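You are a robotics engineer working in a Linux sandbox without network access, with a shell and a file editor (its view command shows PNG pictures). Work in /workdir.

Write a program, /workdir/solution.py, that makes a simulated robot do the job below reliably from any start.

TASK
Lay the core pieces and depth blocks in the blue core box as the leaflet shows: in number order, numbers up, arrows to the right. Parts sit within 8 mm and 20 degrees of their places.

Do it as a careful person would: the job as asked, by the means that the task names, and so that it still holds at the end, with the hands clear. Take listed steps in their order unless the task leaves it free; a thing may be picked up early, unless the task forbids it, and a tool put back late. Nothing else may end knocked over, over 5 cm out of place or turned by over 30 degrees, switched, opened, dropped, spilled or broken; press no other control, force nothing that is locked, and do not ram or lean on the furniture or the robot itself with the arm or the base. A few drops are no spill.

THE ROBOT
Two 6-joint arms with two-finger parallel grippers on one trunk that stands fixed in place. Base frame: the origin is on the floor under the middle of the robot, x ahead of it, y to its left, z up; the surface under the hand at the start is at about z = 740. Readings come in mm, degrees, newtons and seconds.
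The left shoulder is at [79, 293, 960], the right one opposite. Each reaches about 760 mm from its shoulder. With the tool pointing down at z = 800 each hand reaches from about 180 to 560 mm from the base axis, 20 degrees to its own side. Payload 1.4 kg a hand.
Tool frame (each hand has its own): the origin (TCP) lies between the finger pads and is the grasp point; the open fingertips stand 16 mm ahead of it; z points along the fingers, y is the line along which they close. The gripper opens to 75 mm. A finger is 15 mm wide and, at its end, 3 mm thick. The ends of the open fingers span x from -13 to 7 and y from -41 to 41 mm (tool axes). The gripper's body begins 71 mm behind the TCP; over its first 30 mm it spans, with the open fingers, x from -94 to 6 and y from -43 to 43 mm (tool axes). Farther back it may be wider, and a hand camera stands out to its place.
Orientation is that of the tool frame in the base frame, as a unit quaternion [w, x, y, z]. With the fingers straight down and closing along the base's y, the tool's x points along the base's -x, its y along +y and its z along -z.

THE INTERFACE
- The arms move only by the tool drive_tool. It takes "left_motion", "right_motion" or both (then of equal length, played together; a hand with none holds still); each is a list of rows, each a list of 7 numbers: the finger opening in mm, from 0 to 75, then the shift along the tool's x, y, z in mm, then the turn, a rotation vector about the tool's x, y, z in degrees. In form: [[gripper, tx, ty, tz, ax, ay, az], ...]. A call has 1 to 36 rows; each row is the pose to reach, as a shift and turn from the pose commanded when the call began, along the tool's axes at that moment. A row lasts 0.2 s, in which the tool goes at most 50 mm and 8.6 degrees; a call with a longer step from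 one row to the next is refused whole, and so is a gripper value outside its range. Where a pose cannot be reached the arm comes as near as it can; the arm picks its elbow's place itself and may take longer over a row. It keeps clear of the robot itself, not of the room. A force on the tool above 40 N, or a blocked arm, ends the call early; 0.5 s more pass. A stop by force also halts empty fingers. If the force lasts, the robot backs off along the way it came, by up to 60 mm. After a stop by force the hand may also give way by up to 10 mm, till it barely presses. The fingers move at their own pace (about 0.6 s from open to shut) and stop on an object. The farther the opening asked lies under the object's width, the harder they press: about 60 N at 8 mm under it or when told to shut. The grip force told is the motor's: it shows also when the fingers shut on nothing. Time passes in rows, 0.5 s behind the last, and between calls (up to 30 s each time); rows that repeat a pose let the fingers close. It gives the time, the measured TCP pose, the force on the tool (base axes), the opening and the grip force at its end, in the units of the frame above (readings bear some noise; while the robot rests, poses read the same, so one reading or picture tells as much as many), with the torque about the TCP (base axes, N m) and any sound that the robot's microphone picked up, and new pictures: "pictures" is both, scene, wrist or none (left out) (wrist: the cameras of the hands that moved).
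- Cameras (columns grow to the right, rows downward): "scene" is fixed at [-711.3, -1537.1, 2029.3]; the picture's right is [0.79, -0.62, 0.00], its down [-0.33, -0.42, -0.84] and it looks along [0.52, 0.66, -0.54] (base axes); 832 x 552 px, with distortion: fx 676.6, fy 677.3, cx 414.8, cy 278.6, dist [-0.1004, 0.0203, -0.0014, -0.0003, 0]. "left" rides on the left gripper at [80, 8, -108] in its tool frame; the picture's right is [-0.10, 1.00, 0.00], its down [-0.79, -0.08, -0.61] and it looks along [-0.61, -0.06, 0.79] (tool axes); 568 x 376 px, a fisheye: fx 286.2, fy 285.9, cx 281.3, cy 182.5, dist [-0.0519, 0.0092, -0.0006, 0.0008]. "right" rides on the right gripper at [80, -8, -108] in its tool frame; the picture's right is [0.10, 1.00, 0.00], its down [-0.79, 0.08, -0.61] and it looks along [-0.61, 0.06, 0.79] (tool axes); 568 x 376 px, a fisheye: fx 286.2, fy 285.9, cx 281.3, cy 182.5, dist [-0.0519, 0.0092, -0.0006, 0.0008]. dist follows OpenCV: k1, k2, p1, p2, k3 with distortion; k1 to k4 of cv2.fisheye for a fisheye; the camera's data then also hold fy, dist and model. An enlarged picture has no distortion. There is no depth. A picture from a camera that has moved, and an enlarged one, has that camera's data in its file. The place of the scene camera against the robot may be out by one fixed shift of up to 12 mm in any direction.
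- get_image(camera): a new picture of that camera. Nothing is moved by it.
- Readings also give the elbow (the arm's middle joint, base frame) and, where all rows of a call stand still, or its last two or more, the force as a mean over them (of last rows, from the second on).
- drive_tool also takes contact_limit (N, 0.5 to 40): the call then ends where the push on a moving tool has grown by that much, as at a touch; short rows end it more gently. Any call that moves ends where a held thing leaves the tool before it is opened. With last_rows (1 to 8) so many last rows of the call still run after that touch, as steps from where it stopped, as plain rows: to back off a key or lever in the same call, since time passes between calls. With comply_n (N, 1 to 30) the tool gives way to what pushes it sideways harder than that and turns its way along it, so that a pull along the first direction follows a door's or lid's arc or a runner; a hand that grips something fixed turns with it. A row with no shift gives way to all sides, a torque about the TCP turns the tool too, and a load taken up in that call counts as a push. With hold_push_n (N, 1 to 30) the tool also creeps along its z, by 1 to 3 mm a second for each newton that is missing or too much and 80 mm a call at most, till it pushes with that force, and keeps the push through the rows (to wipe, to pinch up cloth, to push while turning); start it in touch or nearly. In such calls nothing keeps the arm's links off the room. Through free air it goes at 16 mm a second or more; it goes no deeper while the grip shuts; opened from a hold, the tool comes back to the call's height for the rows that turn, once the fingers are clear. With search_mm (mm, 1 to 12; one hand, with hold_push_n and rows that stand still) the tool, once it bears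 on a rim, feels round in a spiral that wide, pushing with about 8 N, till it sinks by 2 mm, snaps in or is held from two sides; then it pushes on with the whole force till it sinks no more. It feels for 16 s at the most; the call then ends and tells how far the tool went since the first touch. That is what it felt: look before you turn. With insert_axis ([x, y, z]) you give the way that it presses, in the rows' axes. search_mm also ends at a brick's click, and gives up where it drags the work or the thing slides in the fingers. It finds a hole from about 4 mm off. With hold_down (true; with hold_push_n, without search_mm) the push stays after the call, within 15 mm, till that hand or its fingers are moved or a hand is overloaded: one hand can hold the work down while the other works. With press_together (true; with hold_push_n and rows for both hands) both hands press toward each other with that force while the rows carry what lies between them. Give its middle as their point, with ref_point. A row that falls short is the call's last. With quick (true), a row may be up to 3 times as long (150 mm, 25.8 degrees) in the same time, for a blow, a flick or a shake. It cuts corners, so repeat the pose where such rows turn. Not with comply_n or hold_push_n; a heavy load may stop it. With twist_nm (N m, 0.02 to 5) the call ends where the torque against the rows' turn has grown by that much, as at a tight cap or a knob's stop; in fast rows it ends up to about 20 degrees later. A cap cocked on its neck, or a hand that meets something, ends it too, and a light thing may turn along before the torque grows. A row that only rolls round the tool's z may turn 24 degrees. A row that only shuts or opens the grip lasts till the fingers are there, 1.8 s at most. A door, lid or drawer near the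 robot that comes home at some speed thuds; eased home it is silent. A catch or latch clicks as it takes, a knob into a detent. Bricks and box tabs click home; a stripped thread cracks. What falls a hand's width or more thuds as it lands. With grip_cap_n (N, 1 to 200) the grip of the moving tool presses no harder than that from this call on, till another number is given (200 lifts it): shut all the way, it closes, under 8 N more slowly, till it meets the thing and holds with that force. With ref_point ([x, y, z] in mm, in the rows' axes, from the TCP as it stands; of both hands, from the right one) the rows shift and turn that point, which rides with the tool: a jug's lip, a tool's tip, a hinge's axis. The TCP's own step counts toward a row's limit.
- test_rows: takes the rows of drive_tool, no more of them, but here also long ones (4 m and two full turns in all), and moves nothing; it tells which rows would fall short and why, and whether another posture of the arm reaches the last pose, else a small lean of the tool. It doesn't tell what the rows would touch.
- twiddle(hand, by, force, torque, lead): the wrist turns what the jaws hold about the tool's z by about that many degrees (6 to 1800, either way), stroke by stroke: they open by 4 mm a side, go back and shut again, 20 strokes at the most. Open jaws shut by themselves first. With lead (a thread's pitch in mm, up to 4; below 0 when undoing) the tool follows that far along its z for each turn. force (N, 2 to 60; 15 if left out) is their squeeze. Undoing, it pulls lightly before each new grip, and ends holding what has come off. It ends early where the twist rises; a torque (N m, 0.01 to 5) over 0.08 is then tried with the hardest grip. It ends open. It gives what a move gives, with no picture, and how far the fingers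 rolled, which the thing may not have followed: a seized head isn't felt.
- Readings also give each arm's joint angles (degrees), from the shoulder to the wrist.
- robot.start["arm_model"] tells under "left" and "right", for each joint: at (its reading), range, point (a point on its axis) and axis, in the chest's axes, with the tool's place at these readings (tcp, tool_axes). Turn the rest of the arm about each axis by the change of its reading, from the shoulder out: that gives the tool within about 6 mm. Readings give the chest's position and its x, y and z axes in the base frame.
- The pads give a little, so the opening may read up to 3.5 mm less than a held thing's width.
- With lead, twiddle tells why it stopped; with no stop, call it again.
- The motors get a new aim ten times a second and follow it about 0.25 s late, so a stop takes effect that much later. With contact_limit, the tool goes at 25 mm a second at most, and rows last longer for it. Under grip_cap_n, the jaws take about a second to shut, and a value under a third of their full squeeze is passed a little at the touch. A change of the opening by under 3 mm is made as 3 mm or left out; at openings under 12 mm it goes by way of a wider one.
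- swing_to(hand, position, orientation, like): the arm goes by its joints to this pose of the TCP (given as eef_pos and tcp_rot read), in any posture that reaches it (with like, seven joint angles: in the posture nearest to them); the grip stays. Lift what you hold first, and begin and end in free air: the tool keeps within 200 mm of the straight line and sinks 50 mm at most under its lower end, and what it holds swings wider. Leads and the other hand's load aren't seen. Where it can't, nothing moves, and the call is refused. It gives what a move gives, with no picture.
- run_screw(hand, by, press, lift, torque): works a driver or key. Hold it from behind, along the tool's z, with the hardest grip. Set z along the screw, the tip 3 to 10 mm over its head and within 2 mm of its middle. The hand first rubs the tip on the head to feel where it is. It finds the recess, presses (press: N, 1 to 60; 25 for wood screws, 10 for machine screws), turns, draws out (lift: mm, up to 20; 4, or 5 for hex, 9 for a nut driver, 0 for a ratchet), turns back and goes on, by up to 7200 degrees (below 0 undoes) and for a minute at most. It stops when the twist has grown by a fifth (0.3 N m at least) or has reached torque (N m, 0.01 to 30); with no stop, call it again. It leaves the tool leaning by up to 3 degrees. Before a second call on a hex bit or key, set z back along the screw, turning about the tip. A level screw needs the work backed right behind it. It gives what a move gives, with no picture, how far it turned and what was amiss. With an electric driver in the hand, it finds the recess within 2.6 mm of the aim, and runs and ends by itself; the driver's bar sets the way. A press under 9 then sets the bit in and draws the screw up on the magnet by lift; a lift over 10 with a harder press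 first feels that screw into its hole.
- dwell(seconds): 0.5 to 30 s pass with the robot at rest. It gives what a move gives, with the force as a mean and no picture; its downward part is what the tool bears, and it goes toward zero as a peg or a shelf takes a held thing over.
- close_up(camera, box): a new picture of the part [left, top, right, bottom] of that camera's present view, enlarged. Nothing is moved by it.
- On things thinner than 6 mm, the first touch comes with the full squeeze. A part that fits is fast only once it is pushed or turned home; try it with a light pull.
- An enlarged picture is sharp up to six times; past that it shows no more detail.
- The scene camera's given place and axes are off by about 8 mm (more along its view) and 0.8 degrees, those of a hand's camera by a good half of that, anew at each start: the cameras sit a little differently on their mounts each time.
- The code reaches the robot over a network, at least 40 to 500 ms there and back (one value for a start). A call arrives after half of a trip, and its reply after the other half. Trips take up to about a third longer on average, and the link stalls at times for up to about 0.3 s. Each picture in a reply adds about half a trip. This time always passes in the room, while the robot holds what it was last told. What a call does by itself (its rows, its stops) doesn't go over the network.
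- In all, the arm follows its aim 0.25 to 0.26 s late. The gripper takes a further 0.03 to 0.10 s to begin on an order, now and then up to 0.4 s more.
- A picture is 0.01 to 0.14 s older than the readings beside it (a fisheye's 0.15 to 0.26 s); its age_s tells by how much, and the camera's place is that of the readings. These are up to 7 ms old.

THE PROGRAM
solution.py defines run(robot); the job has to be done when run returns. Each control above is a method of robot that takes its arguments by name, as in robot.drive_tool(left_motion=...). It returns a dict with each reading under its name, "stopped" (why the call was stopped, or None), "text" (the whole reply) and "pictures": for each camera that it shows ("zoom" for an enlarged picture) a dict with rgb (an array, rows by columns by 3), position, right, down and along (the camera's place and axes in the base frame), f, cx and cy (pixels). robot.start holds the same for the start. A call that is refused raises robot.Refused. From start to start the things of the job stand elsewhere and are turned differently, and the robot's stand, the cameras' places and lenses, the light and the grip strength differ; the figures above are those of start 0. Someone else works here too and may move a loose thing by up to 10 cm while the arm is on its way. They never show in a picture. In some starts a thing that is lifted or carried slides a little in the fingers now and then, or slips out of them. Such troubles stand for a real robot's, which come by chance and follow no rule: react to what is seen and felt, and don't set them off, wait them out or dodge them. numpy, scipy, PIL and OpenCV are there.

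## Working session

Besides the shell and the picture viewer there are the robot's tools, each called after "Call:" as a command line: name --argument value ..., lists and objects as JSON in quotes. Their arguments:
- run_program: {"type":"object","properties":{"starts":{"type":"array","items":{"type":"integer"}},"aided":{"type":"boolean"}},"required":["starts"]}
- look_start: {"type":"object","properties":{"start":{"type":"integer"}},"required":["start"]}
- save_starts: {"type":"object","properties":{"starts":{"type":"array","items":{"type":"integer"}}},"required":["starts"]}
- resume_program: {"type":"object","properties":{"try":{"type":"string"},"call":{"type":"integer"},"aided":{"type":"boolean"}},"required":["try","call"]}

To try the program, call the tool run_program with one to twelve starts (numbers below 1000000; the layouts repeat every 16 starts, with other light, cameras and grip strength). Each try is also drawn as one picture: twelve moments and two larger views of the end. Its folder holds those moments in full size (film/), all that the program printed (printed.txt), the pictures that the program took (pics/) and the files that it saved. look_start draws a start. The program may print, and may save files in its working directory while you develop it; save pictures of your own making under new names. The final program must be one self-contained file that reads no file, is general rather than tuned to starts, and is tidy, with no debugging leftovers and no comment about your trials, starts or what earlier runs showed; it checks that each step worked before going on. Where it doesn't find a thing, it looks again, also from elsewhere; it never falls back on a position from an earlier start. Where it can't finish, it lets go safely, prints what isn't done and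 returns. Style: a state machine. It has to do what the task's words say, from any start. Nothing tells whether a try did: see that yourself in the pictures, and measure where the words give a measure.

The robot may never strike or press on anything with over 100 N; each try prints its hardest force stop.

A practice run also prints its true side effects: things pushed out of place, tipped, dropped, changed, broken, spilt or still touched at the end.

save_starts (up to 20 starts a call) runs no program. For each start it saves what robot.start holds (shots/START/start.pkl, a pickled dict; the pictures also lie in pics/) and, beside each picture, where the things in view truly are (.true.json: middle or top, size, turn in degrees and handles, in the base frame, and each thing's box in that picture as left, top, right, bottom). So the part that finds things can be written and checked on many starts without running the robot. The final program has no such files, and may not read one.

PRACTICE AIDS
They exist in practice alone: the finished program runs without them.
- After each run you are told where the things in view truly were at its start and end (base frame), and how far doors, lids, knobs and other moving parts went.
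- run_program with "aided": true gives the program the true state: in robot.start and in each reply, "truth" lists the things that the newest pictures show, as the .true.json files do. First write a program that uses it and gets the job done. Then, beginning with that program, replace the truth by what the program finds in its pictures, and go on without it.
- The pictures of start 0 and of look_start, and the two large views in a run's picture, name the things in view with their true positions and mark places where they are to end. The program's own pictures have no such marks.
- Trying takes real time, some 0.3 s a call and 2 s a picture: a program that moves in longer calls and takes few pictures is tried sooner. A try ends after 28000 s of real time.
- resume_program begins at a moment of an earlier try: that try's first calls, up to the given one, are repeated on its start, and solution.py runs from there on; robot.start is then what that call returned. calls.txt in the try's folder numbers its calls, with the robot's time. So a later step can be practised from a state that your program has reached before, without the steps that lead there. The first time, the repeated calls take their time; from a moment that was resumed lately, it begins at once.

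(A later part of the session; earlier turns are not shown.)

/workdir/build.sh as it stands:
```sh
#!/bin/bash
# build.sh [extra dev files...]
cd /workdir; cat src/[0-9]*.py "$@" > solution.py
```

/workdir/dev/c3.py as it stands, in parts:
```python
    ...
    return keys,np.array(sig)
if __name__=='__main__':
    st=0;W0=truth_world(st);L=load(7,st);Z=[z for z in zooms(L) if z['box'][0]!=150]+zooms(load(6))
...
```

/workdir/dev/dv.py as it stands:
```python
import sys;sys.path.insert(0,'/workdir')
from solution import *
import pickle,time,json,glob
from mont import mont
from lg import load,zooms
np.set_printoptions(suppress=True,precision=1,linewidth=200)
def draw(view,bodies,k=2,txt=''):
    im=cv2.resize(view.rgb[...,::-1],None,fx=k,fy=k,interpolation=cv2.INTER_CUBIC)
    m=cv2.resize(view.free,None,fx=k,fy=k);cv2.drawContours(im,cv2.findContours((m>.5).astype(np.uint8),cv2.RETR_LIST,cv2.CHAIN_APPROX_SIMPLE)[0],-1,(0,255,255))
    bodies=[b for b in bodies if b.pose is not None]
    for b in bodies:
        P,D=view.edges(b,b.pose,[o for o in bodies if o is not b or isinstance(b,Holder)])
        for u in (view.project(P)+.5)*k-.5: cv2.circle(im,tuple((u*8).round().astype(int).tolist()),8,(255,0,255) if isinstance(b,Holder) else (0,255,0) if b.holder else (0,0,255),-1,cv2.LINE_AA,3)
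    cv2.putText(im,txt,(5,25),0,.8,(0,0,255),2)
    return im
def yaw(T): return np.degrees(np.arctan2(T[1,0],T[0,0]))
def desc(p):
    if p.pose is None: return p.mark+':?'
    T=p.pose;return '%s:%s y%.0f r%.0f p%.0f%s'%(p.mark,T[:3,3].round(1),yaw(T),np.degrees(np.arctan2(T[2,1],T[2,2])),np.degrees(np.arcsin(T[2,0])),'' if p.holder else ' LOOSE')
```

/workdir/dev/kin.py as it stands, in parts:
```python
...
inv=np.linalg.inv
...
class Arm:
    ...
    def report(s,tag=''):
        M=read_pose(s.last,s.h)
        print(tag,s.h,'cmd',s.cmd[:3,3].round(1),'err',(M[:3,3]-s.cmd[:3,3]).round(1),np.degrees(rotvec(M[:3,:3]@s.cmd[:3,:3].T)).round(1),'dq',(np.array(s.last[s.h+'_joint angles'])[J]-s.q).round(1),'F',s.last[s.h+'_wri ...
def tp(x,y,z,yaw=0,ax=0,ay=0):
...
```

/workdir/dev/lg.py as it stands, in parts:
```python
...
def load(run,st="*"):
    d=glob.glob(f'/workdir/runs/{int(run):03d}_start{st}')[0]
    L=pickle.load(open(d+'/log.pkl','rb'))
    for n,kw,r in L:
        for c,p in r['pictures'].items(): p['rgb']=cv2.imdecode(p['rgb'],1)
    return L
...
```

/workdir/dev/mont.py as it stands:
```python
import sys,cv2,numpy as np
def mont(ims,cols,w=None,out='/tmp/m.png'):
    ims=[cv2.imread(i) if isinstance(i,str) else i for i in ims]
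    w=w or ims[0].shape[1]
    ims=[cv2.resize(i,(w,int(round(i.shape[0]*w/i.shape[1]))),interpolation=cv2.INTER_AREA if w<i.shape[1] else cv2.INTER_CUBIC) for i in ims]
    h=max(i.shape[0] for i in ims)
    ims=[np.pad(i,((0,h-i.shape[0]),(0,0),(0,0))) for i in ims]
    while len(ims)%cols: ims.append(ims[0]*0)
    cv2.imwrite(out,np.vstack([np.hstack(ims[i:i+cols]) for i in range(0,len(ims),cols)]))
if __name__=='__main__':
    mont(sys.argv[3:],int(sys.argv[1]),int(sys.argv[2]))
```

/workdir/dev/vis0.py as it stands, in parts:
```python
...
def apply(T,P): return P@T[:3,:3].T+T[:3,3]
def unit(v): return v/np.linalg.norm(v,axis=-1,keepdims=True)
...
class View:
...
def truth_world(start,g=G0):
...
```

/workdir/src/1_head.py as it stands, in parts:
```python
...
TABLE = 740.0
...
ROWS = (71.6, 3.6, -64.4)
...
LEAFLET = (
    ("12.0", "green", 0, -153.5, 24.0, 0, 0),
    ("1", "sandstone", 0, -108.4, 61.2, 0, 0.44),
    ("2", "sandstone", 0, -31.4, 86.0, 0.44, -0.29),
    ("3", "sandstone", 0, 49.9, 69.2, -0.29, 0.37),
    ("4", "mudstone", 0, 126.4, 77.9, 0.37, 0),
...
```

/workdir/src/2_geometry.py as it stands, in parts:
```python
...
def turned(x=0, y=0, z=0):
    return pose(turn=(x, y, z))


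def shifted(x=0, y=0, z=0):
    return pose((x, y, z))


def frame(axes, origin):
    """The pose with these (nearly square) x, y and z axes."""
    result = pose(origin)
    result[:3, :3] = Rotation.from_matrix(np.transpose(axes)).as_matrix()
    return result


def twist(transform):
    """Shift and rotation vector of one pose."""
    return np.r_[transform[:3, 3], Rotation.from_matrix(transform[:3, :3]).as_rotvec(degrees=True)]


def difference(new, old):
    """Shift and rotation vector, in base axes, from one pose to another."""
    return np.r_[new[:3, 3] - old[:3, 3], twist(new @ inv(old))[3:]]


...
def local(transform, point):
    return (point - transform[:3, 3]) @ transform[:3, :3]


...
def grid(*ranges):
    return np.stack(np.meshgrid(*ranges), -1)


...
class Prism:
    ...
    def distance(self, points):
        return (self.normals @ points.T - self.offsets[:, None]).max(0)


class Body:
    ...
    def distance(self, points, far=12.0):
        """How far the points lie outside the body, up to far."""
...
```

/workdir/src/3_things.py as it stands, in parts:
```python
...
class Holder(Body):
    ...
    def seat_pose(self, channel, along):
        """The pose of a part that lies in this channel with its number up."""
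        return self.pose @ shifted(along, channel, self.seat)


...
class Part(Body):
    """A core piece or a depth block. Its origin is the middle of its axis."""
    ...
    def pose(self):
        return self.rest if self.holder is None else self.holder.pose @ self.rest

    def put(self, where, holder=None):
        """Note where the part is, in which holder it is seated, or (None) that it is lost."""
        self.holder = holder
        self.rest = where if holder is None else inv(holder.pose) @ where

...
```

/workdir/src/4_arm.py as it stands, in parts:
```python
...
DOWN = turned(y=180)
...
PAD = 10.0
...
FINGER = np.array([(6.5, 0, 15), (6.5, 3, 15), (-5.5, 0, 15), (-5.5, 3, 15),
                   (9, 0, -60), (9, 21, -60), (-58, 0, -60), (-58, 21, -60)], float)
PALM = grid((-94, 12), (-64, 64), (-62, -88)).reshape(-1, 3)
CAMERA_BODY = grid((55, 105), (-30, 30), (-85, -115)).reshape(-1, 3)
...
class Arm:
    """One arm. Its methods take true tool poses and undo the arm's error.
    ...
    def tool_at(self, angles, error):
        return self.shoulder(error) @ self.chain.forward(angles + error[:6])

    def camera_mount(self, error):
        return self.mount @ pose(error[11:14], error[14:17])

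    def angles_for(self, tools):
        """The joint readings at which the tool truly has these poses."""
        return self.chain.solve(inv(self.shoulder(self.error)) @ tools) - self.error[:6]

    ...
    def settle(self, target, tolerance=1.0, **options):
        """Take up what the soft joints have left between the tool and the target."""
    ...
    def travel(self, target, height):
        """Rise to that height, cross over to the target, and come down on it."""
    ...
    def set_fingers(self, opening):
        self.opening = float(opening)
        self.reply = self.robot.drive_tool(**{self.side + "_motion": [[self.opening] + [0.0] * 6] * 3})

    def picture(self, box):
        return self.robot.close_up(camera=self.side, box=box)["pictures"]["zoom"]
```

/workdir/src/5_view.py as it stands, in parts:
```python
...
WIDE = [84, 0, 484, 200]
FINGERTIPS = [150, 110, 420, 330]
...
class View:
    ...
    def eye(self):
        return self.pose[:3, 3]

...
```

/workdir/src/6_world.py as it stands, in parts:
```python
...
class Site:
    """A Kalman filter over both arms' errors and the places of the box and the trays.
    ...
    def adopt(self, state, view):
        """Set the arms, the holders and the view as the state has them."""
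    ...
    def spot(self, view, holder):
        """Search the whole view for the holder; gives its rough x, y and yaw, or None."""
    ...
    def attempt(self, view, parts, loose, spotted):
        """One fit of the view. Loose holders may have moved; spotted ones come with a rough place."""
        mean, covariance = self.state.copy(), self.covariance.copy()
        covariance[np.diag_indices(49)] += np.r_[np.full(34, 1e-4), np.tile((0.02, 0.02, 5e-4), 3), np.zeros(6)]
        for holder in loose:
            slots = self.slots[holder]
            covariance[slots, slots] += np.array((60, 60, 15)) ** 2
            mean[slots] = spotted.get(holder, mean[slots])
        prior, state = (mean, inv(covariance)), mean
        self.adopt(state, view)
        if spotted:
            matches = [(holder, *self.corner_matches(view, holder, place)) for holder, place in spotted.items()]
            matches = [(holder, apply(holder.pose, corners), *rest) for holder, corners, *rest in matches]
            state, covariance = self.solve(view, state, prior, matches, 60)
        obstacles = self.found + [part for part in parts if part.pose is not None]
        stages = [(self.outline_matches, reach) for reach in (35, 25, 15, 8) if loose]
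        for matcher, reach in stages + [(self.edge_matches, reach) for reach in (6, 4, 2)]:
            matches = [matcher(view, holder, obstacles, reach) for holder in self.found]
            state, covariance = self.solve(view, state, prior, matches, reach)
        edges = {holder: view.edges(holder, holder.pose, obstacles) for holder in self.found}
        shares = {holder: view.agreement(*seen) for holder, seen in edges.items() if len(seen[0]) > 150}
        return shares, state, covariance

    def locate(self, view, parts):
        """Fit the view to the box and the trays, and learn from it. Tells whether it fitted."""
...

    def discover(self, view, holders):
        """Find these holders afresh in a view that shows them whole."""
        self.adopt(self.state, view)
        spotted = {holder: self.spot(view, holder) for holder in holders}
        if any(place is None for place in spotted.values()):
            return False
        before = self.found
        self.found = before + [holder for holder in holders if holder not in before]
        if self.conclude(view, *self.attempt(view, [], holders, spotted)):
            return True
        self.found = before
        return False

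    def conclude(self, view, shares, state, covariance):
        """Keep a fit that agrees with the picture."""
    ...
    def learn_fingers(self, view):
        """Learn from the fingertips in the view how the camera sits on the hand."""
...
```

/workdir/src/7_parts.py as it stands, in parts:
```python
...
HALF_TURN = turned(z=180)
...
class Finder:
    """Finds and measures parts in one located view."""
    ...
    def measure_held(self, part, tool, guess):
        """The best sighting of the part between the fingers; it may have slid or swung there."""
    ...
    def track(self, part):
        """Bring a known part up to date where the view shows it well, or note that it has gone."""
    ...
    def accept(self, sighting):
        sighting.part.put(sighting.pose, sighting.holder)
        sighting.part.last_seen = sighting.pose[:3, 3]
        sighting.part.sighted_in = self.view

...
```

```bash
cd /workdir/src; python - <<'E'
p='/workdir/src/6_world.py';s=open(p).read()
s=s.replace("for reach in (35, 25, 15, 8) if loose]","for reach in (35, 25, 15, 8) if loose or spotted]")
s=s.replace("""        before = self.found
        self.found = before + [holder for holder in holders if holder not in before]
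        if self.conclude(view, *self.attempt(view, [], holders, spotted)):
            return True
        self.found = before
        return False
""","""        new = [holder] if holder not in self.found else []
        self.found += new
        if self.conclude(view, *self.attempt(view, [], new, {holder: place})) and holder in view.shares:
            return True
        self.found = [other for other in self.found if other not in new]
        return False
""")
s=s.replace("""    def discover(self, view, holders):
        \"\"\"Find these holders afresh in a view that shows them whole.\"\"\"
        self.adopt(self.state, view)
        spotted = {holder: self.spot(view, holder) for holder in holders}
        if any(place is None for place in spotted.values()):
            return False
""","""    def discover(self, view, holder):
        \"\"\"Find the holder in a view that shows most of it, however wrong the arm is read.\"\"\"
        self.adopt(self.state, view)
        place = self.spot(view, holder)
        if place is None:
            return False
""")
open(p,'w').write(s)
E
cat > 8_plan.py <<'E'
# ---------------------------------------------------------------------------- planning

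HOVER = 55.0
RELEASE_PLAY = 3.5
EXTRA_MOVE = 2.5


def hand_points(gap):
    """Points on the fingers, the palm and the camera, in the tool's frame."""
    shares = np.array([0, 0.06, 0.13, 0.22, 0.33, 0.46, 0.62, 0.8, 1])[:, None, None]
    tip, root = (np.vstack([end, (end[1] + end[3]) / 2]) for end in (FINGER[:4], FINGER[4:]))
    finger = (tip + shares * (root - tip)).reshape(-1, 3) + (0, gap / 2, 0)
    return np.vstack([finger, finger * (1, -1, 1), PALM, CAMERA_BODY])


def lean_of(poses):
    """The angle of the poses' z axes against the upright."""
    return np.degrees(np.arccos(poses[..., 2, 2].clip(-1, 1)))


@dataclass
class Grips:
    """Ways to hold a part: tool poses in its frame, its width between the pads, and a cost for each."""

    tools: np.ndarray
    widths: np.ndarray
    costs: np.ndarray

    def only(self, chosen):
        return Grips(self.tools[chosen], self.widths[chosen], self.costs[chosen])


@dataclass
class Move:
    """One part from where it is to a channel, in the grip of one arm."""

    cost: float
    arm: Arm
    grip: np.ndarray
    width: float
    holder: Holder
    place: np.ndarray
    final: bool

    @property
    def target(self):
        return self.holder.pose @ self.place


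class Planner:
    """Chooses the arm, the grip and, where one move is not enough, a channel to rest the part in."""

    def __init__(self, site, parts):
        self.site, self.parts = site, parts

    def others(self, part):
        return [other for other in self.parts if other is not part and other.pose is not None]

    def home(self, part):
        """Where the part is laid: a little to the left, so that the last of its row has room."""
        before = [other for other in self.parts if other.row == part.row and other.along < part.along]
        return self.site.box.seat_pose(ROWS[part.row], part.along - (0.5, 1.5, 2.3, 3, 3, 3)[len(before)])

    def room(self, part, poses, holder):
        """For each pose, how far the part stays from the end walls and other parts as it comes down."""
        points = np.vstack([part.corners[::2], part.surface[::4]]) * (1, 0.93, 0.93)
        points = apply(poses, points)
        room = holder.half_length - abs(local(holder.pose, points)[..., 0]).max(-1)
        for other in self.others(part):
            for lift in (0, 20, 40):
                room = np.minimum(room, other.distance(points + (0, 0, lift)).min(-1))
        return room

    def berth(self, part, target, holder):
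        """Where to lower the part and where to slide it then, near the target; None if there is no room."""
        offsets = np.arange(-5, 8.1, 0.25)
        poses = pose(offsets[:, None] * holder.pose[:3, 0]) @ target
        room = self.room(part, poses, holder)
        allowed = abs(offsets - 1) <= 5.5
        if room[allowed].max() < 0.5:
            return None
        final = np.where(allowed, np.minimum(room, 1.5) - 0.1 * abs(offsets), -np.inf).argmax()
        entry = (np.minimum(room, 4.5) - 0.1 * abs(offsets - offsets[final])).argmax()
        return poses[entry], poses[final]

    def in_the_way(self, part):
        """The part that takes up most of this one's place."""
        points = apply(self.home(part), part.surface * (1, 0.93, 0.93))
        points = np.vstack([points + (0, 0, lift) for lift in (0, 20, 40)])
        return min(self.others(part), key=lambda other: other.distance(points, 3.0).sum())

    def grips(self, part, where, wide):
        """The ways to take the part from above as it lies; wide adds those that turn it far over."""
        up = where[2, :3]
        if part.is_block:
            kinds = [(closing, width, cost) for closing, width, cost in (((0, 1, 0), 42, 0), ((1, 0, 0), 24, 0.7))
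                     if abs(up @ closing) < 0.65 and (wide or width == 42)]
            centre, leans, sinks = (0, 0, 9), (0,), (0, -3)
            tilts = (0, 8, -8, 16, -16, 24, -24) + (32, -32, 40, -40, 47, -47) * wide
        else:
            kinds = [(np.cross(up, (1, 0, 0)), 42, 0)]
            centre, leans, sinks = (0, 0, 0), (0, 4, -4, 8, -8) + (13, -13, 20, -20, 30, -30) * wide, (0, -1.5)
            tilts = (0, 8, -8, 16, -16, 24, -24)
        tools, widths, costs = [], [], []
        for closing, width, cost in kinds:
            level = frame(unit(np.array([np.cross(closing, up), closing, np.cross(np.cross(closing, up), closing)])),
                          centre)
            lean, flip, tilt, sink = np.array(list(product(leans, (0, 180), tilts, sinks)), float).T[..., None]
            tools.extend(level @ pose(turn=lean * (1, 0, 0)) @ pose(turn=flip * (0, 0, 1))
                         @ pose(turn=tilt * (0, 1, 0)) @ DOWN @ pose((sink - PAD) * (0, 0, 1)))
            widths.extend([width] * len(sink))
            costs.extend(cost + 0.4 * (sink[:, 0] < 0))
        return Grips(np.reshape(tools, (-1, 4, 4)), np.array(widths, float), np.array(costs))

    def clearance(self, part, tools, gap):
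        """How far the hand stays from everything but the part."""
        points = apply(tools, hand_points(gap))
        clearance = (points[..., 2] - TABLE).min(-1)
        for body in self.site.found + self.others(part):
            clearance = np.minimum(clearance, body.distance(points, 4.0).min(-1))
        return clearance

    def strain(self, arm, tools):
        """A cost for coming near the ends of the joints, at the poses or above them."""
        angles = arm.angles_for(np.stack([tools, shifted(z=80) @ tools]))
        margin = arm.chain.margin(angles).min(0)
        stretch = (55 - angles[..., 2].min(0)).clip(0) / 25
        return np.where(margin > 2, ((12 - margin).clip(0) / 9) ** 2 + stretch ** 2, np.inf)

    def costs(self, part, poses, grips):
        """The cost, by arm, pose and grip, of having the hand round the part there."""
        tools = poses[:, None] @ grips.tools
        lean = 180 - lean_of(tools)
        costs = np.full((2,) + lean.shape, np.inf)
        upright = lean < 50
        costs[:, upright] = [self.strain(arm, tools[upright]) + 0.7 * (lean[upright] / 20) ** 2
                             for arm in self.site.arms]
        for width in set(grips.widths):
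            chosen = np.isfinite(costs).any(0) & (grips.widths == width)
            clearance = self.clearance(part, tools[chosen], width + 2 * RELEASE_PLAY)
            costs[:, chosen] += np.where(clearance > -1.5, ((2 - clearance).clip(0) / 1.5) ** 2, np.inf)
        return costs

    def free_places(self, part):
        """Stretches of channel, other than its own place, in which the part could rest, either way round."""
        holders, poses = [], []
        for holder in self.site.found:
            reach = holder.half_length - part.size - 6
            seats = np.array([holder.seat_pose(channel, along) @ turn for channel in holder.channels
                              for along in np.linspace(-reach, reach, 9) for turn in (np.eye(4), HALF_TURN)])
            seats = seats[self.room(part, seats, holder) > 7]
            away = norm(seats[:, :3, 3] - self.home(part)[:3, 3], axis=1) > 20
            seats = seats[away | (seats[:, :3, 0] @ self.site.box.pose[:3, 0] < 0)]
            holders.extend([holder] * len(seats))
            poses.extend(seats)
        return holders, np.reshape(poses, (-1, 4, 4))

    def onward_costs(self, part, places):
        """What it costs to get the part home from each of the places, in one move or two."""
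        grips = self.grips(part, np.eye(4), False)
        grips = grips.only(grips.costs == 0)
        there = self.costs(part, places, grips)
        once = (there + self.costs(part, self.home(part)[None], grips)).min((0, 2)) + EXTRA_MOVE
        by_grip = (there + once[:, None]).min(1, keepdims=True)
        return np.minimum(once, (there + by_grip).min((0, 2)) + EXTRA_MOVE)

    def attitudes(self, part, where):
        """How the part may be set down on its way to lying number up, and what is then left to do."""
        if lean_of(where) < 12:
            return [(np.eye(4), 0.0)]
        rolls = np.arange(-30, 31, 15) if part.is_block else np.arange(-180, 180, 12)
        choices = [(shifted(z=drop) @ turned(roll), abs(roll) / 6 + drop / 6)
                   for roll in rolls if abs(roll) < lean_of(where) - 5 for drop in (0, 6)]
        if part.is_block and lean_of(where) > 110:
            choices += [(shifted(z=3) @ turned(y=pitch), 18.0) for pitch in (90, -90)]
        if part.is_block:
            choices += [(shifted(z=4) @ turned(y=pitch), 3.0) for pitch in (14, -14)]
        return choices

    def plan(self, part, where, homeward=True, held=None):
        """The next move for the part, or None. If it is held, the arm and the grip are given."""
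        arms, box = self.site.arms, self.site.box
        if held is None:
            grips = self.grips(part, where, lean_of(where) > 12)
            taking = self.costs(part, where[None], grips)[:, 0] + grips.costs
        else:
            grips = Grips(held.grip[None], np.array([held.width]), np.zeros(1))
            taking = np.array([[0 if arm is held.arm else np.inf] for arm in arms])
        possible = np.isfinite(taking).any(0)
        grips, taking = grips.only(possible), taking[:, None, possible]
        if not possible.any():
            return None

        def cheapest(holders, poses, left_to_do, final):
            costs = taking + self.costs(part, poses, grips) + np.reshape(left_to_do, (-1, 1))
            arm, place, grip = np.unravel_index(costs.argmin(), costs.shape)
            return Move(costs.min(), arms[arm], grips.tools[grip], grips.widths[grip], holders[place],
                        inv(holders[place].pose) @ poses[place], final)

        moves = [cheapest([box], self.home(part)[None], 0, True)] if homeward else []
        if not moves or moves[0].cost > EXTRA_MOVE:
            holders, places = self.free_places(part)
            onward = self.onward_costs(part, places).clip(max=30) + norm(places[:, :3, 3] - where[:3, 3], axis=1) / 1000
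            if not homeward:
                onward += 30 * np.array([holder is box for holder in holders])
            for attitude, left_to_do in self.attitudes(part, where):
                moves.append(cheapest(holders, places @ attitude, onward + left_to_do, False))
        best = min(moves, key=lambda move: move.cost)
        return best if np.isfinite(best.cost) else None

    def viewpoint(self, arm, point, distance, headings, slope=8):
        """A tool pose from which the camera looks down on the point, that far ahead of the tool's axis."""
        heading, pitch, roll = np.array(list(product(headings, range(-36, 37, 6), range(-30, 31, 6))), float).T
        tools = (pose(turn=np.outer(heading, (0, 0, 1))) @ DOWN
                 @ pose(turn=np.outer(pitch, (0, 1, 0))) @ pose(turn=np.outer(roll, (1, 0, 0))))
        rays = tools[:, :3, :3] @ turned(y=-slope)[:3, 2]
        tools[:, :3, 3] = point - distance * rays - tools[:, :3, :3] @ arm.mount[:3, 3]
        lowest = apply(tools, hand_points(75))[..., 2].min(-1)
        margin = arm.chain.margin(arm.angles_for(tools))
        costs = norm(rays[:, :2], axis=1) + (180 - lean_of(tools)) / 90 + (12 - margin).clip(0) / 50
        costs[(margin < 3) | (lowest < TABLE + 75)] = np.inf
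        return tools[costs.argmin()], costs.min()


E
cat > 9_job.py <<'E'
# ----------------------------------------------------------------------------- the job

TOUCH = 14.0
MOVES_PER_PART = 14


class State(Enum):
    SURVEY = auto()
    CHOOSE = auto()
    SEARCH = auto()
    APPROACH = auto()
    GRASP = auto()
    CARRY = auto()
    LOWER = auto()
    RELEASE = auto()
    INSPECT = auto()
    FINISH = auto()
    DONE = auto()


class Job:
    """The state machine: each state is the method of its name, which gives the next state."""

    def __init__(self, robot):
        self.robot = robot
        self.arms = [Arm(robot, "left"), Arm(robot, "right")]
        self.site = Site(self.arms)
        self.parts = [Part(*entry) for entry in LEAFLET]
        self.planner = Planner(self.site, self.parts)
        self.tries = dict.fromkeys(self.parts, 0)
        self.given_up = set()
        self.parked = set()
        self.inspected = False
        self.part = None
        self.move = None
        self.holding = False
        self.berth = None

    def run(self):
        state = State.SURVEY
        while state is not State.DONE:
            state = getattr(self, state.name.lower())()

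    # Moving and looking.

    def travel_height(self):
        tops = [apply(part.pose, part.corners)[:, 2].max() for part in self.parts
                if part.pose is not None and not (self.holding and part is self.part)]
        return max(tops + [TABLE + 60]) + 58

    def park(self, arm):
        if arm not in self.parked:
            arm.travel(pose((250, 490 * arm.sign, TABLE + 220)) @ turned(z=35 * arm.sign) @ DOWN, self.travel_height())
            self.parked.add(arm)

    def go(self, arm, tool):
        """Bring the tool there, with the other arm out of the way."""
        for other in self.arms:
            if other is not arm:
                self.park(other)
        self.parked.discard(arm)
        return arm.travel(tool, self.travel_height())

    def go_to_see(self, arms, point, distance, headings=(0, 90, -90), slope=8):
        """Bring the camera of the arm that does it best over the point; gives that arm, or None."""
        choices = [(*self.planner.viewpoint(arm, point, distance, headings, slope), arm) for arm in arms]
        tool, cost, arm = min(choices, key=lambda choice: choice[1] - choice[2].sign * point[1] / 1000)
        if not np.isfinite(cost):
            return None
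        arm.opening = 75.0
        self.go(arm, tool)
        return arm

    def look(self, arm, thorough=False):
        """Take a picture and bring all it shows up to date. Gives the view, or None if it fits nothing."""
        view = View(arm, arm.picture(WIDE))
        if self.holding:
            self.part.put(arm.tool @ inv(self.move.grip))
        if not self.site.locate(view, self.parts):
            return None
        finder = Finder(view, self.site.found, self.parts)
        if self.holding:
            tool = view.pose @ inv(arm.camera_mount(arm.error))
            sighting = finder.measure_held(self.part, tool, tool @ inv(self.move.grip))
            if sighting.score > 0.5:
                finder.accept(sighting)
                self.move.grip = inv(sighting.pose) @ tool
        for part in self.parts:
            if part.pose is not None and part.sighted_in is not view and not (self.holding and part is self.part):
                finder.track(part)
        finder.search(thorough)
        return view

    def missing(self):
        return [part for part in self.parts if part.pose is None and part not in self.given_up]

    def offset(self, part):
        """Shift and turn of the part from its place in the leaflet, in the box's axes."""
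        return twist(inv(self.site.box.seat_pose(ROWS[part.row], part.along)) @ part.pose)

    def is_home(self, part):
        if part.pose is None:
            return False
        offset = self.offset(part)
        return norm(offset[:3]) < 5.5 and norm(offset[3:]) < 12

    def has_part(self):
        return abs(self.move.arm.gap - self.move.width + 1) < 6

    def dropped(self):
        """The part has left the fingers somewhere under the hand."""
        print(f"The {self.part.name} slipped out of the hand.")
        arm = self.move.arm
        self.holding = False
        self.part.put(None)
        self.part.last_seen = arm.tool[:3, 3]
        arm.set_fingers(self.move.width + 2 * RELEASE_PLAY)
        return State.CHOOSE

    # The states.

    def survey(self):
        """Find the box and the trays, and learn how each camera sits on its hand."""
        site = self.site
        for arm, own_tray in zip(self.arms, site.holders[1:]):
            for holder, across in ((site.box, 30), (own_tray, 340)):
                for x, y in ((420, 0), (420, 90), (420, -90), (340, 0), (500, 0), (420, 180)):
                    point = np.array([x, (across + y) * arm.sign, TABLE])
                    if (self.go_to_see([arm], point, 370, (0,))
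                            and site.discover(View(arm, arm.picture(WIDE)), holder)):
                        break
                else:
                    print(f"The {holder.colour} was not found by the {arm.side} camera.")
                    return State.FINISH
                if holder is site.box:
                    for along in (30, 0, 60):
                        point = apply(holder.pose, np.array([-along * arm.sign, -10, 15.0]))[0]
                        if self.go_to_see([arm], point, 270, (0,), 32):
                            self.look(arm)
                            if site.learn_fingers(View(arm, arm.picture(FINGERTIPS))):
                                break
            for along in (60, -60):
                if self.go_to_see([arm], apply(own_tray.pose, np.array([along, 0, 25.0]))[0], 230, (90, -90)):
                    self.look(arm)
        return State.CHOOSE

    def choose(self):
        """Take up the first part of the leaflet that is not in its place, or what is in its way."""
        if self.missing():
            return State.SEARCH
        waiting = [part for part in self.parts if not self.is_home(part) and part not in self.given_up]
        if not waiting:
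            return State.FINISH if self.inspected else State.INSPECT
        self.inspected = False
        part, homeward = waiting[0], True
        self.tries[part] += 1
        if self.tries[part] > MOVES_PER_PART:
            self.given_up.add(part)
            return State.CHOOSE
        if self.planner.berth(part, self.planner.home(part), self.site.box) is None:
            part = self.planner.in_the_way(part)
            homeward = self.is_home(part)
        self.part, self.move = part, self.planner.plan(part, part.pose, homeward)
        if self.move is None:
            part.put(None)
            return State.CHOOSE
        return State.APPROACH

    def search(self):
        """Look for the first missing part where it was last, then farther and farther from there."""
        part = self.missing()[0]
        start = self.site.box.pose[:3, 3] if part.last_seen is None else part.last_seen
        spots = grid((240, 360, 480, 600), np.arange(-600, 601, 150), [TABLE + 25]).reshape(-1, 3)
        spots = sorted(spots, key=lambda spot: norm(spot - start))
        first = np.r_[start[:2], TABLE + 25]
        for point, headings in [(first, (90, -90)), (first, (0,))] + [(spot, (0, 90, -90)) for spot in spots]:
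            arm = self.go_to_see(self.arms, point, 230, headings)
            if arm is not None:
                self.look(arm, thorough=True)
            if part.pose is not None:
                return State.CHOOSE
        self.given_up.add(part)
        return State.CHOOSE

    def approach(self):
        """Hover over the part and see that it still lies as planned for."""
        part, move, arm = self.part, self.move, self.move.arm
        expected = part.pose
        plays = np.array([7, 5.5, 4.5, RELEASE_PLAY])
        clear = [min(1, self.planner.clearance(part, expected @ move.grip, move.width + 2 * play)) for play in plays]
        arm.opening = move.width + 2 * plays[np.argmax(clear >= np.max(clear) - 0.2)]
        self.go(arm, shifted(z=HOVER) @ expected @ move.grip)
        view = self.look(arm, thorough=part.holder is None)
        if view is None or part.sighted_in is not view:
            part.put(None)
        if part.pose is None:
            return State.CHOOSE
        change = difference(part.pose, expected)
        return State.GRASP if norm(change[:3]) < 8 and norm(change[3:]) < 7 else State.CHOOSE

    def grasp(self):
        """Go down round the part, shut the fingers, and check that it is between them."""
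        part, move, arm = self.part, self.move, self.move.arm
        tool = part.pose @ move.grip
        arm.move(shifted(z=HOVER - 12) @ tool, tool, contact_limit=TOUCH)
        if norm(difference(tool, arm.tool)[:3]) < 5:
            arm.settle(tool, contact_limit=TOUCH)
        if norm(difference(tool, arm.tool)[:3]) < 3:
            opening = arm.opening
            arm.set_fingers(0)
            if self.has_part():
                self.holding = True
                slip = twist(inv(tool) @ arm.tool)
                move.grip = move.grip @ pose(slip[:3] * (1, 0, 1), slip[3:] * (1, 1, 0))
                return State.CARRY
            arm.set_fingers(opening)
        arm.move(shifted(z=HOVER) @ arm.tool)
        self.look(arm, thorough=True)
        return State.CHOOSE

    def carry(self):
        """Bring the part over its channel, and measure it in the fingers and its neighbours below."""
        part, arm = self.part, self.move.arm
        hover = shifted(z=HOVER) @ self.move.target @ self.move.grip
        self.go(arm, hover)
        for _ in range(4):
            if not self.has_part():
                return self.dropped()
            view = self.look(arm)
            move = self.move
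            self.berth = self.planner.berth(part, move.target, move.holder)
            held = Grips(move.grip[None], np.array([move.width]), np.zeros(1))
            fits = np.isfinite(self.planner.costs(part, move.target[None], held)[self.arms.index(arm)]).all()
            if self.berth is None or not fits:
                self.move = self.planner.plan(part, part.pose, False, move) or move
                self.go(arm, shifted(z=HOVER) @ self.move.target @ move.grip)
                continue
            hover = shifted(z=HOVER) @ self.berth[0] @ move.grip
            miss = difference(hover, arm.tool)
            if view is not None and part.sighted_in is view and norm(miss[:3]) < 14 and norm(miss[3:]) < 7:
                break
            arm.move(shifted(z=12) @ hover, hover)
        self.berth = self.berth or (self.move.target, self.move.target)
        return State.LOWER

    def lower(self):
        """Let the part down clear of its neighbours, then slide it to its place."""
        move, arm = self.move, self.move.arm
        entry, final = (where @ move.grip for where in self.berth)
        low = shifted(z=3) @ entry
        arm.move(shifted(z=HOVER - 6) @ entry, low, contact_limit=TOUCH)
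        if not self.has_part():
            return self.dropped()
        if difference(low, arm.tool)[2] < -5 and self.tries[self.part] < MOVES_PER_PART:
            self.tries[self.part] += 1
            return State.CARRY
        arm.move(shifted(z=2) @ final, final, contact_limit=TOUCH)
        arm.settle(final, 1.2, contact_limit=TOUCH)
        return State.RELEASE

    def release(self):
        """Let go, rise, and see how the part lies."""
        part, move, arm = self.part, self.move, self.move.arm
        part.put(self.berth[1], move.holder)
        part.last_seen = part.pose[:3, 3]
        self.holding = False
        arm.set_fingers(move.width + 2 * RELEASE_PLAY)
        arm.move(shifted(z=HOVER) @ arm.tool, step=12)
        view = self.look(arm, thorough=True)
        if view is None or part.sighted_in is not view:
            part.put(None)
        return State.CHOOSE

    def inspect(self):
        """See every part once more; one that does not show in its place is taken up again."""
        views = []
        for along in (-115, 0, 115):
            arm = self.go_to_see(self.arms, apply(self.site.box.pose, np.array([along, 0, 30.0]))[0], 230, (90, -90))
            if arm is not None:
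                views.append(self.look(arm))
        for part in self.parts:
            if part.sighted_in not in views and part not in self.given_up:
                part.put(None)
        self.inspected = True
        return State.CHOOSE

    def finish(self):
        for arm in self.arms:
            self.park(arm)
        undone = [part.name for part in self.parts if not self.is_home(part)]
        print("Not in place: " + ", ".join(undone) if undone else "All parts lie in the box as the leaflet shows.")
        return State.DONE


def run(robot):
    Job(robot).run()
E
cat > /workdir/dev/hook.py <<'E'


# ===== development hook
import pickle, time, traceback
np.set_printoptions(suppress=True, precision=1, linewidth=200)
STOP_AT = None
class Rec:
    def __init__(s, robot): s._r = robot; s.start = robot.start; s.log = [('start', {}, robot.start)]; s.Refused = robot.Refused; s.t = 0; s.notes = []
    def __getattr__(s, n):
        def f(**kw):
            r = getattr(s._r, n)(**kw); s.log.append((n, kw, r)); s.t = r.get('time', s.t)
            if r.get('stopped'): print('   STOPPED', len(s.log) - 1, r['stopped'])
            return r
        return f
    def save(s):
        out = []
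        for n, kw, r in s.log:
            r = dict(r); r['pictures'] = {c: {k: (cv2.imencode('.png', v, [cv2.IMWRITE_PNG_COMPRESSION, 3])[1] if k == 'rgb' else v) for k, v in p.items()} for c, p in (r.get('pictures') or {}).items()}
            out.append((n, kw, r))
        pickle.dump(out, open('log.pkl', 'wb')); pickle.dump(s.notes, open('notes.pkl', 'wb'))
def desc(p):
    if p.pose is None: return p.mark + ':?'
    T = p.pose
    return '%s:%s y%.0f r%.0f p%.0f%s' % (p.mark, T[:3, 3].round(1), np.degrees(np.arctan2(T[1, 0], T[0, 0])), np.degrees(np.arctan2(T[2, 1], T[2, 2])), np.degrees(np.arcsin(T[2, 0])), '' if p.holder else ' LOOSE')
def instrument(job, rec):
    look = job.look
    def look2(arm, *a, **k):
        before = {p: p.pose for p in job.parts}; t = time.process_time(); bx = job.site.box.pose
        rec.notes.append((len(rec.log), arm.side, job.site.state.copy(), job.site.covariance.copy(), [job.site.holders.index(h) for h in job.site.found], [(p.rest, None if p.holder is None else job.site.holders.index(p.holder)) for p in job.parts], (job.parts.index(job.part), job.move.grip) if job.holding else None, (a, k)))
        v = look(arm, *a, **k)
        ch = []
        for p in job.parts:
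            if job.holding and p is job.part: continue
            if (before[p] is None) != (p.pose is None) or (p.pose is not None and (norm(difference(p.pose, before[p])[:3]) > 3 or norm(difference(p.pose, before[p])[3:]) > 8)): ch.append(desc(p))
        print('   look', len(rec.log) - 1, arm.side, 'FAILED' if v is None else np.round(list(v.shares.values()), 2).tolist(), '' if v is None else difference(arm.drift @ arm.tool_at(v.angles, arm.error), arm.tool_at(v.angles, arm.error))[:3], '%.1fs' % (time.process_time() - t), 'BOX MOVED %s' % difference(job.site.box.pose, bx) if norm(difference(job.site.box.pose, bx)) > 3 else '', '; '.join(ch))
        return v
    job.look = look2
    for st in State:
        if st is State.DONE: continue
        def wrap(st, f):
            def g():
                if STOP_AT and STOP_AT(job, st): return State.DONE
                t = time.process_time(); g0 = job.move.grip if job.move else None
                nxt = f(); m = job.move; info = ''
                if nxt is State.APPROACH:
                    T = job.part.pose @ m.grip; U = m.target @ m.grip
                    info = '%s | %s cost %.1f %s -> %s tool z %s -> %s x %s' % (desc(job.part), m.arm.side, m.cost, 'HOME' if m.final else 'relay', m.target[:3, 3].round(0), (T[:3, 2] * 57.3).round(0)[:2], (U[:3, 2] * 57.3).round(0)[:2], (T[1, 0].round(0), U[1, 0].round(0)))
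                elif st is State.GRASP: info = 'gap %.1f grip change %s F %s' % (m.arm.gap, twist(inv(g0) @ m.grip), m.arm.reply[m.arm.side + '_wrist_force'])
                elif st is State.CARRY and nxt is State.LOWER: info = 'gap %.1f grip change %s berth %s' % (m.arm.gap, twist(inv(g0) @ m.grip), np.array([(inv(m.target) @ b)[0, 3] for b in job.berth]))
                elif st is State.LOWER and nxt is State.RELEASE: info = 'miss %s F %s' % (difference(m.arm.tool, job.berth[1] @ m.grip), m.arm.reply[m.arm.side + '_wrist_force'])
                elif st is State.RELEASE: info = desc(job.part) + ('' if job.part.pose is None else ' off %s' % (job.offset(job.part) if m.final else twist(inv(m.target) @ job.part.pose)))
                if info or st in (State.SURVEY, State.SEARCH, State.INSPECT) or nxt is State.CHOOSE: print('%d t=%.0f %s>%s %s (%.1fs)' % (len(rec.log) - 1, rec.t, st.name, nxt.name, info, time.process_time() - t))
                return nxt
            return g
        setattr(job, st.name.lower(), wrap(st, getattr(job, st.name.lower())))
def run(robot):
    rec = Rec(robot); job = Job(rec); instrument(job, rec)
    try: job.run()
    except Exception: print(traceback.format_exc())
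    for p in job.parts: print(desc(p), '' if p.pose is None else job.offset(p))
    print([(h.pose[:2, 3], round(np.degrees(np.arctan2(h.pose[1, 0], h.pose[0, 0])), 1)) for h in job.site.found]); print([a.error for a in job.arms])
    rec.save()
E
cd /workdir; echo "STOP_AT = lambda job, st: st is State.CHOOSE" > dev/stop.py; ./build.sh dev/hook.py dev/stop.py; cat > dev/t3.py <<'E'
from dv import *
from vis0 import truth_world
def world(st):
    class R: start=pickle.load(open(f'/workdir/shots/{st}/start.pkl','rb'))
    job=Job(R);W=truth_world(st);site=job.site;site.found=list(site.holders)
    for h,k in zip(site.holders,('box','trayL','trayR')): h.pose=W[k].T
    for p,k in zip(job.parts,[k for k in W if k not in('box','trayL','trayR')]): p.put(W[k].T,site.holders[1 if W[k].T[1,3]>W['box'].T[1,3] else 2])
    return job
if __name__=='__main__':
  for st in map(int,sys.argv[1:]):
    job=world(st);P=job.planner;t=time.time();out=[]
    for p in job.parts:
        s=''
        for i in range(4):
            m=P.plan(p,p.pose)
            if m is None: s+='NONE';p.put(P.home(p),job.site.box);break
            s+='%s%.1f%s'%(m.arm.side[0],m.cost,'' if m.final else '>'+'BLR'[job.site.holders.index(m.holder)]+' ');p.put(m.target,m.holder)
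            if m.final: break
        p.put(P.home(p),job.site.box);out.append(p.mark+':'+s)
    print(st,'%.0fs'%(time.time()-t),' | '.join(out))
    a=job.arms[0];print([round(P.viewpoint(a,np.array([420,y,740.]),370,(0,))[1],2) for y in (30,120,-60,340,430)],[round(P.viewpoint(a,apply(job.site.box.pose,np.array([-30*a.sign,-10,15.]))[0],270,(0,),32)[1],2) for a in job.arms])
E
cd dev; python t3.py 0 2 6 8 9
```

```text
Traceback (most recent call last):
  File "/workdir/dev/t3.py", line 15, in <module>
    m=P.plan(p,p.pose)
  File "/workdir/solution.py", line 1294, in plan
    grips = self.grips(part, where, lean_of(where) > 12)
  File "/workdir/solution.py", line 1209, in grips
    tilts = (0, 8, -8, 16, -16, 24, -24) + (32, -32, 40, -40, 47, -47) * wide
                                           ~~~~~~~~~~~~~~~~~~~~~~~~~~~~^~~~~~
TypeError: can't multiply sequence by non-int of type 'numpy.bool'
```

```bash
cd /workdir; sed -i 's/grips = self.grips(part, where, lean_of(where) > 12)/grips = self.grips(part, where, bool(lean_of(where) > 12))/' src/8_plan.py; ./build.sh dev/hook.py dev/stop.py; wc src/*; cd dev; python t3.py 0 2 6 8 9
```

```text
   78   478  3007 src/1_head.py
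  144   654  5647 src/2_geometry.py
  138   797  6578 src/3_things.py
  177   989  8406 src/4_arm.py
  167  1032  8653 src/5_view.py
  188  1172 10375 src/6_world.py
  218  1476 12443 src/7_parts.py
  224  1419 11402 src/8_plan.py
  296  1350 12806 src/9_job.py
 1630  9367 79317 total
0 11s 12.0:l0.9 | 1:r9.4>B l3.7 | 2:l7.9>B r2.1 | 3:r0.7 | 4:l6.5>B r0.7 | 5:r3.4 | 6:l1.1 | 12.4:r0.1 | 7:l2.8>B r0.0 | 8:r0.0 | 9:l0.0 | 10:r0.0 | 12.7:l0.2 | 11:r0.0 | 12:l30.0>L l30.0>L l30.0>L l30.0>L  | 12.9:r0.0
[np.float64(0.51), np.float64(0.47), np.float64(0.58), np.float64(0.4), np.float64(0.43)] [np.float64(0.6), np.float64(0.51)]
2 6s 12.0:l0.5 | 1:r6.4>B l0.7 | 2:l2.1 | 3:r10.6>B l7.1 | 4:l14.2>B r11.4>R r4.2 | 5:r2.9>B l0.0 | 6:l0.0 | 12.4:r3.0>B l0.2 | 7:l1.5 | 8:r0.7 | 9:l0.0 | 10:r3.2>B l0.4 | 12.7:l0.1 | 11:r1.0 | 12:l0.6 | 12.9:r0.0
[np.float64(0.51), np.float64(0.47), np.float64(0.58), np.float64(0.4), np.float64(0.42)] [np.float64(0.51), np.float64(0.69)]
6 9s 12.0:l2.7 | 1:r10.1>B l3.1 | 2:l19.5>L l5.2 | 3:r30.0>R r30.0>R r30.0>R r30.0>R  | 4:l18.1>B r6.5 | 5:r9.9>B l0.6 | 6:l0.4 | 12.4:r4.5>B l1.6 | 7:l7.7>B r2.5 | 8:r0.1 | 9:l0.0 | 10:r10.3>B l0.7 | 12.7:l0.0 | 11:r0.7 | 12:l15.3>L l3.3 | 12.9:r0.0
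[np.float64(0.51), np.float64(0.47), np.float64(0.58), np.float64(0.4), np.float64(0.43)] [np.float64(0.53), np.float64(0.66)]
8 9s 12.0:l1.5 | 1:r11.5>B l2.9 | 2:l12.2>B r3.5 | 3:r0.8 | 4:l6.6>B r0.8 | 5:r3.8>B l0.7 | 6:l1.8 | 12.4:r0.3 | 7:l3.0>B r0.0 | 8:r0.0 | 9:l0.0 | 10:r0.0 | 12.7:l0.4 | 11:r0.0 | 12:l30.0>L l30.0>L l30.0>L l30.0>L  | 12.9:r0.0
[np.float64(0.51), np.float64(0.47), np.float64(0.58), np.float64(0.4), np.float64(0.42)] [np.float64(0.6), np.float64(0.53)]
9 1s 12.0:l0.5 | 1:r2.4 | 2:l1.2 | 3:r1.0 | 4:l6.4>B r0.7 | 5:r0.1 | 6:l0.0 | 12.4:r0.0 | 7:l1.4 | 8:r0.0 | 9:l0.0 | 10:r0.0 | 12.7:l0.0 | 11:r0.0 | 12:l1.7 | 12.9:r0.0
[np.float64(0.51), np.float64(0.47), np.float64(0.58), np.float64(0.4), np.float64(0.42)] [np.float64(0.5), np.float64(0.47)]
```

```bash
cd /workdir/dev; cat > t4.py <<'E'
from t3 import *
st=int(sys.argv[1]);job=world(st);P=job.planner
for p in job.parts:
    if p.mark in sys.argv[2:]:
        H=P.home(p);print(p.mark,H[:3,3]);rows=[]
        for arm in job.arms:
            for flip,tilt,lean in product((0,180),range(-40,41,8),(0,4,8,12,16,20)):
                T=H@turned(lean)@turned(z=flip)@turned(y=tilt)@DOWN@shifted(z=-PAD)
                q=arm.angles_for(np.array([T,shifted(z=55)@T,shifted(z=80)@T]))
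                if q[0,2]>28 and abs(q[0,5])<122: rows.append((arm.side,flip,tilt,lean,q[:,2],q[0,[0,3,4,5]],round(P.clearance(p,T,49),1),round(P.clearance(p,shifted(z=3)@T,49),1)))
        for r in rows:
            if abs(r[2])+r[3]<=int(36): print(*r)
    p.put(P.home(p),job.site.box)
E
python t4.py 6 3; python t4.py 2 4 | head -50
```

```text
3 [578.4  -9.6 769.3]
left 0 -24 12 [31.  13.8 13.8] [ 30.1  50.6  75.1 -58.4] -3.8 -1.7
left 0 -16 20 [43.  34.7 26.1] [ 33.7  41.3  87.3 -57.4] -4.5 -2.4
left 180 0 16 [37.8 25.9 13.8] [ 29.6  55.8  97.7 119.7] -3.3 -1.2
left 180 0 20 [50.3 44.  38.8] [ 30.2  45.6  99.8 119.8] -3.8 -1.7
left 180 8 12 [38.7 28.5 13.8] [ 26.7  54.3  88.1 117.1] -3.0 -0.9
left 180 8 16 [51.  45.2 40.4] [ 27.2  44.2  90.  117.2] -3.6 -1.5
left 180 8 20 [60.  55.7 52.2] [ 27.8  35.6  92.  117.1] -4.1 -2.0
left 180 16 8 [37.3 27.9 13.8] [ 23.9  54.3  78.5 115.2] -2.6 -0.2
left 180 16 12 [49.9 44.6 40. ] [ 24.4  44.   80.3 115.2] -3.3 -1.2
left 180 16 16 [59.  55.  51.7] [ 24.9  35.4  82.1 115.2] -3.9 -1.8
left 180 16 20 [66.4 63.3 60.6] [ 25.4  27.5  83.9 115. ] -4.4 -2.3
left 180 24 4 [34.2 25.2 13.8] [ 21.3  55.3  69.1 114. ] -2.4 -2.4
left 180 24 8 [47.4 42.9 38.6] [ 21.8  44.6  70.7 114. ] -2.9 -0.7
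left 180 24 12 [56.6 53.3 50.3] [ 22.2  35.9  72.3 113.9] -3.6 -1.5
left 180 32 0 [29.5 21.1 13.8] [ 19.1  56.9  59.9 113.4] -1.4 -1.4
left 180 32 4 [44.  40.6 36.8] [ 19.5  45.6  61.3 113.4] -2.2 -1.9
right 0 -8 16 [28.9 13.7 13.7] [ 29.9  64.5 104.3 118.8] -3.7 -1.6
right 0 -8 20 [45.5 37.6 30.2] [ 30.6  52.2 106.4 119.1] -4.2 -2.1
right 0 0 12 [30.2 13.7 13.7] [ 27.   63.1  94.9 115.5] -2.6 -0.5
right 0 0 16 [46.4 38.8 31.9] [ 27.5  51.   96.7 115.7] -3.3 -1.2
right 0 0 20 [56.8 51.6 47.4] [ 28.1  41.6  98.6 115.8] -3.8 -1.7
right 0 8 12 [44.9 37.3 30.2] [ 24.6  51.4  87.1 113.1] -3.0 -0.9
right 0 8 16 [55.7 50.5 46.4] [ 25.1  41.9  88.8 113.2] -3.6 -1.5
right 0 8 20 [64.2 60.1 57. ] [ 25.6  33.4  90.5 113.1] -4.1 -2.0
right 0 16 8 [41.3 33.7 25.5] [ 21.8  53.2  77.6 111.1] -2.6 -0.2
right 0 16 12 [52.9 48.  43.9] [ 22.2  43.3  79.1 111.2] -3.3 -1.2
right 0 16 16 [61.7 57.9 54.8] [ 22.6  34.7  80.6 111.1] -3.9 -1.8
right 0 16 20 [69.  66.  63.4] [ 23.1  26.7  82.1 111. ] -4.4 -2.3
right 0 24 4 [35.8 27.8 13.7] [ 19.3  56.1  68.3 109.7] -2.4 -2.4
right 0 24 8 [48.7 44.3 40.3] [ 19.6  45.5  69.6 109.7] -2.9 -0.7
right 0 24 12 [57.9 54.7 51.7] [ 19.9  36.7  70.9 109.7] -3.6 -1.5
right 0 32 4 [43.3 39.8 35.8] [ 17.3  48.2  60.3 108.8] -2.2 -1.9
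right 180 -24 12 [40.2 29.6 13.7] [ 28.2  47.1  73.7 -62.2] -3.8 -1.7
right 180 -16 16 [39.5 28.6 13.7] [ 31.1  47.4  83.6 -60.8] -4.0 -1.9
right 180 -16 20 [51.6 45.4 40.4] [ 31.8  37.2  85.7 -61. ] -4.5 -2.4
right 180 -8 20 [35.8 22.1 13.7] [ 34.   49.3  93.5 -59. ] -4.2 -2.1
4 [546.  -24.1 769.3]
left 0 -32 0 [30.6 13.8 13.8] [ 29.1  54.6  63.3 -52.3] -1.4 -1.4
left 0 -32 4 [45.6 37.7 30.4] [ 29.8  43.6  65.6 -52.4] -2.6 0.2
left 0 -24 8 [40.5 29.7 13.8] [ 32.7  48.   75.1 -52.2] -3.1 -1.0
left 0 -24 12 [51.6 45.  39.6] [ 33.5  38.9  77.6 -52.4] -3.8 -1.7
left 0 -16 12 [32.  13.8 13.8] [ 35.6  53.9  84.7 -51.1] -3.5 -1.4
left 0 -16 16 [45.8 37.8 30.4] [ 36.4  43.5  87.4 -51.3] -4.0 -1.9
left 0 -16 20 [55.1 49.5 45. ] [ 37.2  35.2  90.1 -51.5] -4.5 -2.4
left 0 -8 20 [36.  22.6 13.8] [ 39.2  50.2  97.  -49.4] -4.2 -2.1
left 180 16 0 [37.8 28.1 13.8] [ 26.   60.3  75.8 121. ] -1.4 -1.4
left 180 16 4 [49.8 44.1 39.2] [ 26.6  50.6  77.9 121.3] -1.3 0.1
left 180 16 8 [58.7 54.2 50.7] [ 27.2  42.5  80.1 121.4] -2.6 -0.2
left 180 16 12 [66.1 62.3 59.4] [ 27.8  35.   82.2 121.4] -3.3 -1.2
left 180 16 16 [72.4 69.3 66.7] [ 28.5  27.9  84.5 121.3] -3.9 -1.8
left 180 16 20 [78.1 75.4 73.1] [ 29.1  21.1  86.7 121.1] -4.4 -2.3
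left 180 24 0 [51.1 46.8 42.9] [ 24.   48.2  68.6 120.2] -1.4 -1.4
left 180 24 4 [59.4 55.9 52.9] [ 24.5  40.3  70.6 120.3] -2.4 -2.4
left 180 24 8 [66.4 63.5 60.9] [ 25.   33.   72.6 120.3] -2.9 -0.7
left 180 24 12 [72.5 70.  67.8] [ 25.6  26.   74.6 120.1] -3.6 -1.5
left 180 32 0 [59.6 57.3 54.9] [ 22.1  38.1  61.3 120.1] -1.4 -1.4
left 180 32 4 [66.2 64.2 62.1] [ 22.6  31.   63.1 120. ] -2.2 -1.9
right 0 -16 12 [33.8 13.8 13.8] [ 31.9  70.  109.3 119.2] -3.5 -1.4
right 0 -16 16 [48.3 40.4 33.7] [ 32.6  59.  111.2 119.7] -4.0 -1.9
right 0 -16 20 [58.3 52.6 48.3] [ 33.2  50.2 113.2 120.2] -4.5 -2.4
right 0 -8 8 [35.1 13.8 13.8] [ 28.9  68.4 100.2 115.1] -2.3 0.3
right 0 -8 12 [49.5 41.8 35.3] [ 29.5  57.4 102.  115.5] -3.1 -1.0
right 0 -8 16 [59.6 53.9 49.6] [ 30.1  48.5 103.8 115.9] -3.7 -1.6
right 0 -8 20 [67.9 63.2 59.7] [ 30.7  40.4 105.6 116.1] -4.2 -2.1
right 0 0 4 [33.  13.8 13.8] [ 25.8  69.3  91.1 111.8] -0.0 2.4
right 0 0 8 [48.4 40.6 33.8] [ 26.4  57.7  92.7 112.2] -1.8 1.1
right 0 0 12 [58.9 53.1 48.8] [ 26.9  48.6  94.3 112.5] -2.6 -0.5
right 0 0 16 [67.4 62.7 59.2] [ 27.4  40.3  95.9 112.7] -3.3 -1.2
right 0 0 20 [74.6 70.6 67.7] [ 28.   32.4  97.6 112.8] -3.8 -1.7
right 0 8 4 [45.4 37.4 29.9] [ 23.4  59.5  83.5 109.5] -0.7 0.5
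right 0 8 8 [56.5 50.9 46.5] [ 23.8  49.9  84.9 109.7] -2.2 0.4
right 0 8 12 [65.3 60.8 57.3] [ 24.3  41.5  86.3 109.9] -3.0 -0.9
right 0 8 16 [72.8 68.9 66. ] [ 24.7  33.5  87.8 110. ] -3.6 -1.5
right 0 8 20 [79.4 76.1 73.5] [ 25.2  25.9  89.3 110. ] -4.1 -2.0
right 0 16 0 [40.6 32.3 22.4] [ 20.6  62.4  74.4 107.3] -1.4 -1.4
right 0 16 4 [52.8 47.5 43.1] [ 21.   52.3  75.6 107.5] -1.3 0.1
right 0 16 8 [62.  57.8 54.4] [ 21.3  43.6  76.8 107.7] -2.6 -0.2
right 0 16 12 [69.8 66.2 63.4] [ 21.7  35.5  78.1 107.8] -3.3 -1.2
right 0 16 16 [76.5 73.4 71. ] [ 22.1  27.9  79.4 107.8] -3.9 -1.8
right 0 16 20 [82.6 79.9 77.7] [ 22.5  20.4  80.7 107.7] -4.4 -2.3
right 0 24 0 [47.9 43.1 38.7] [ 18.4  55.4  66.5 105.7] -1.4 -1.4
right 0 24 4 [57.7 54.  50.8] [ 18.7  46.4  67.6 105.9] -2.4 -2.4
right 0 24 8 [65.7 62.6 60. ] [ 19.   38.3  68.6 106. ] -2.9 -0.7
right 0 24 12 [72.6 70.  67.7] [ 19.3  30.5  69.7 106. ] -3.6 -1.5
right 0 32 0 [52.6 49.8 46.9] [ 16.4  49.7  58.6 104.5] -1.4 -1.4
right 0 32 4 [60.9 58.6 56.3] [ 16.6  41.4  59.5 104.6] -2.2 -1.8
```

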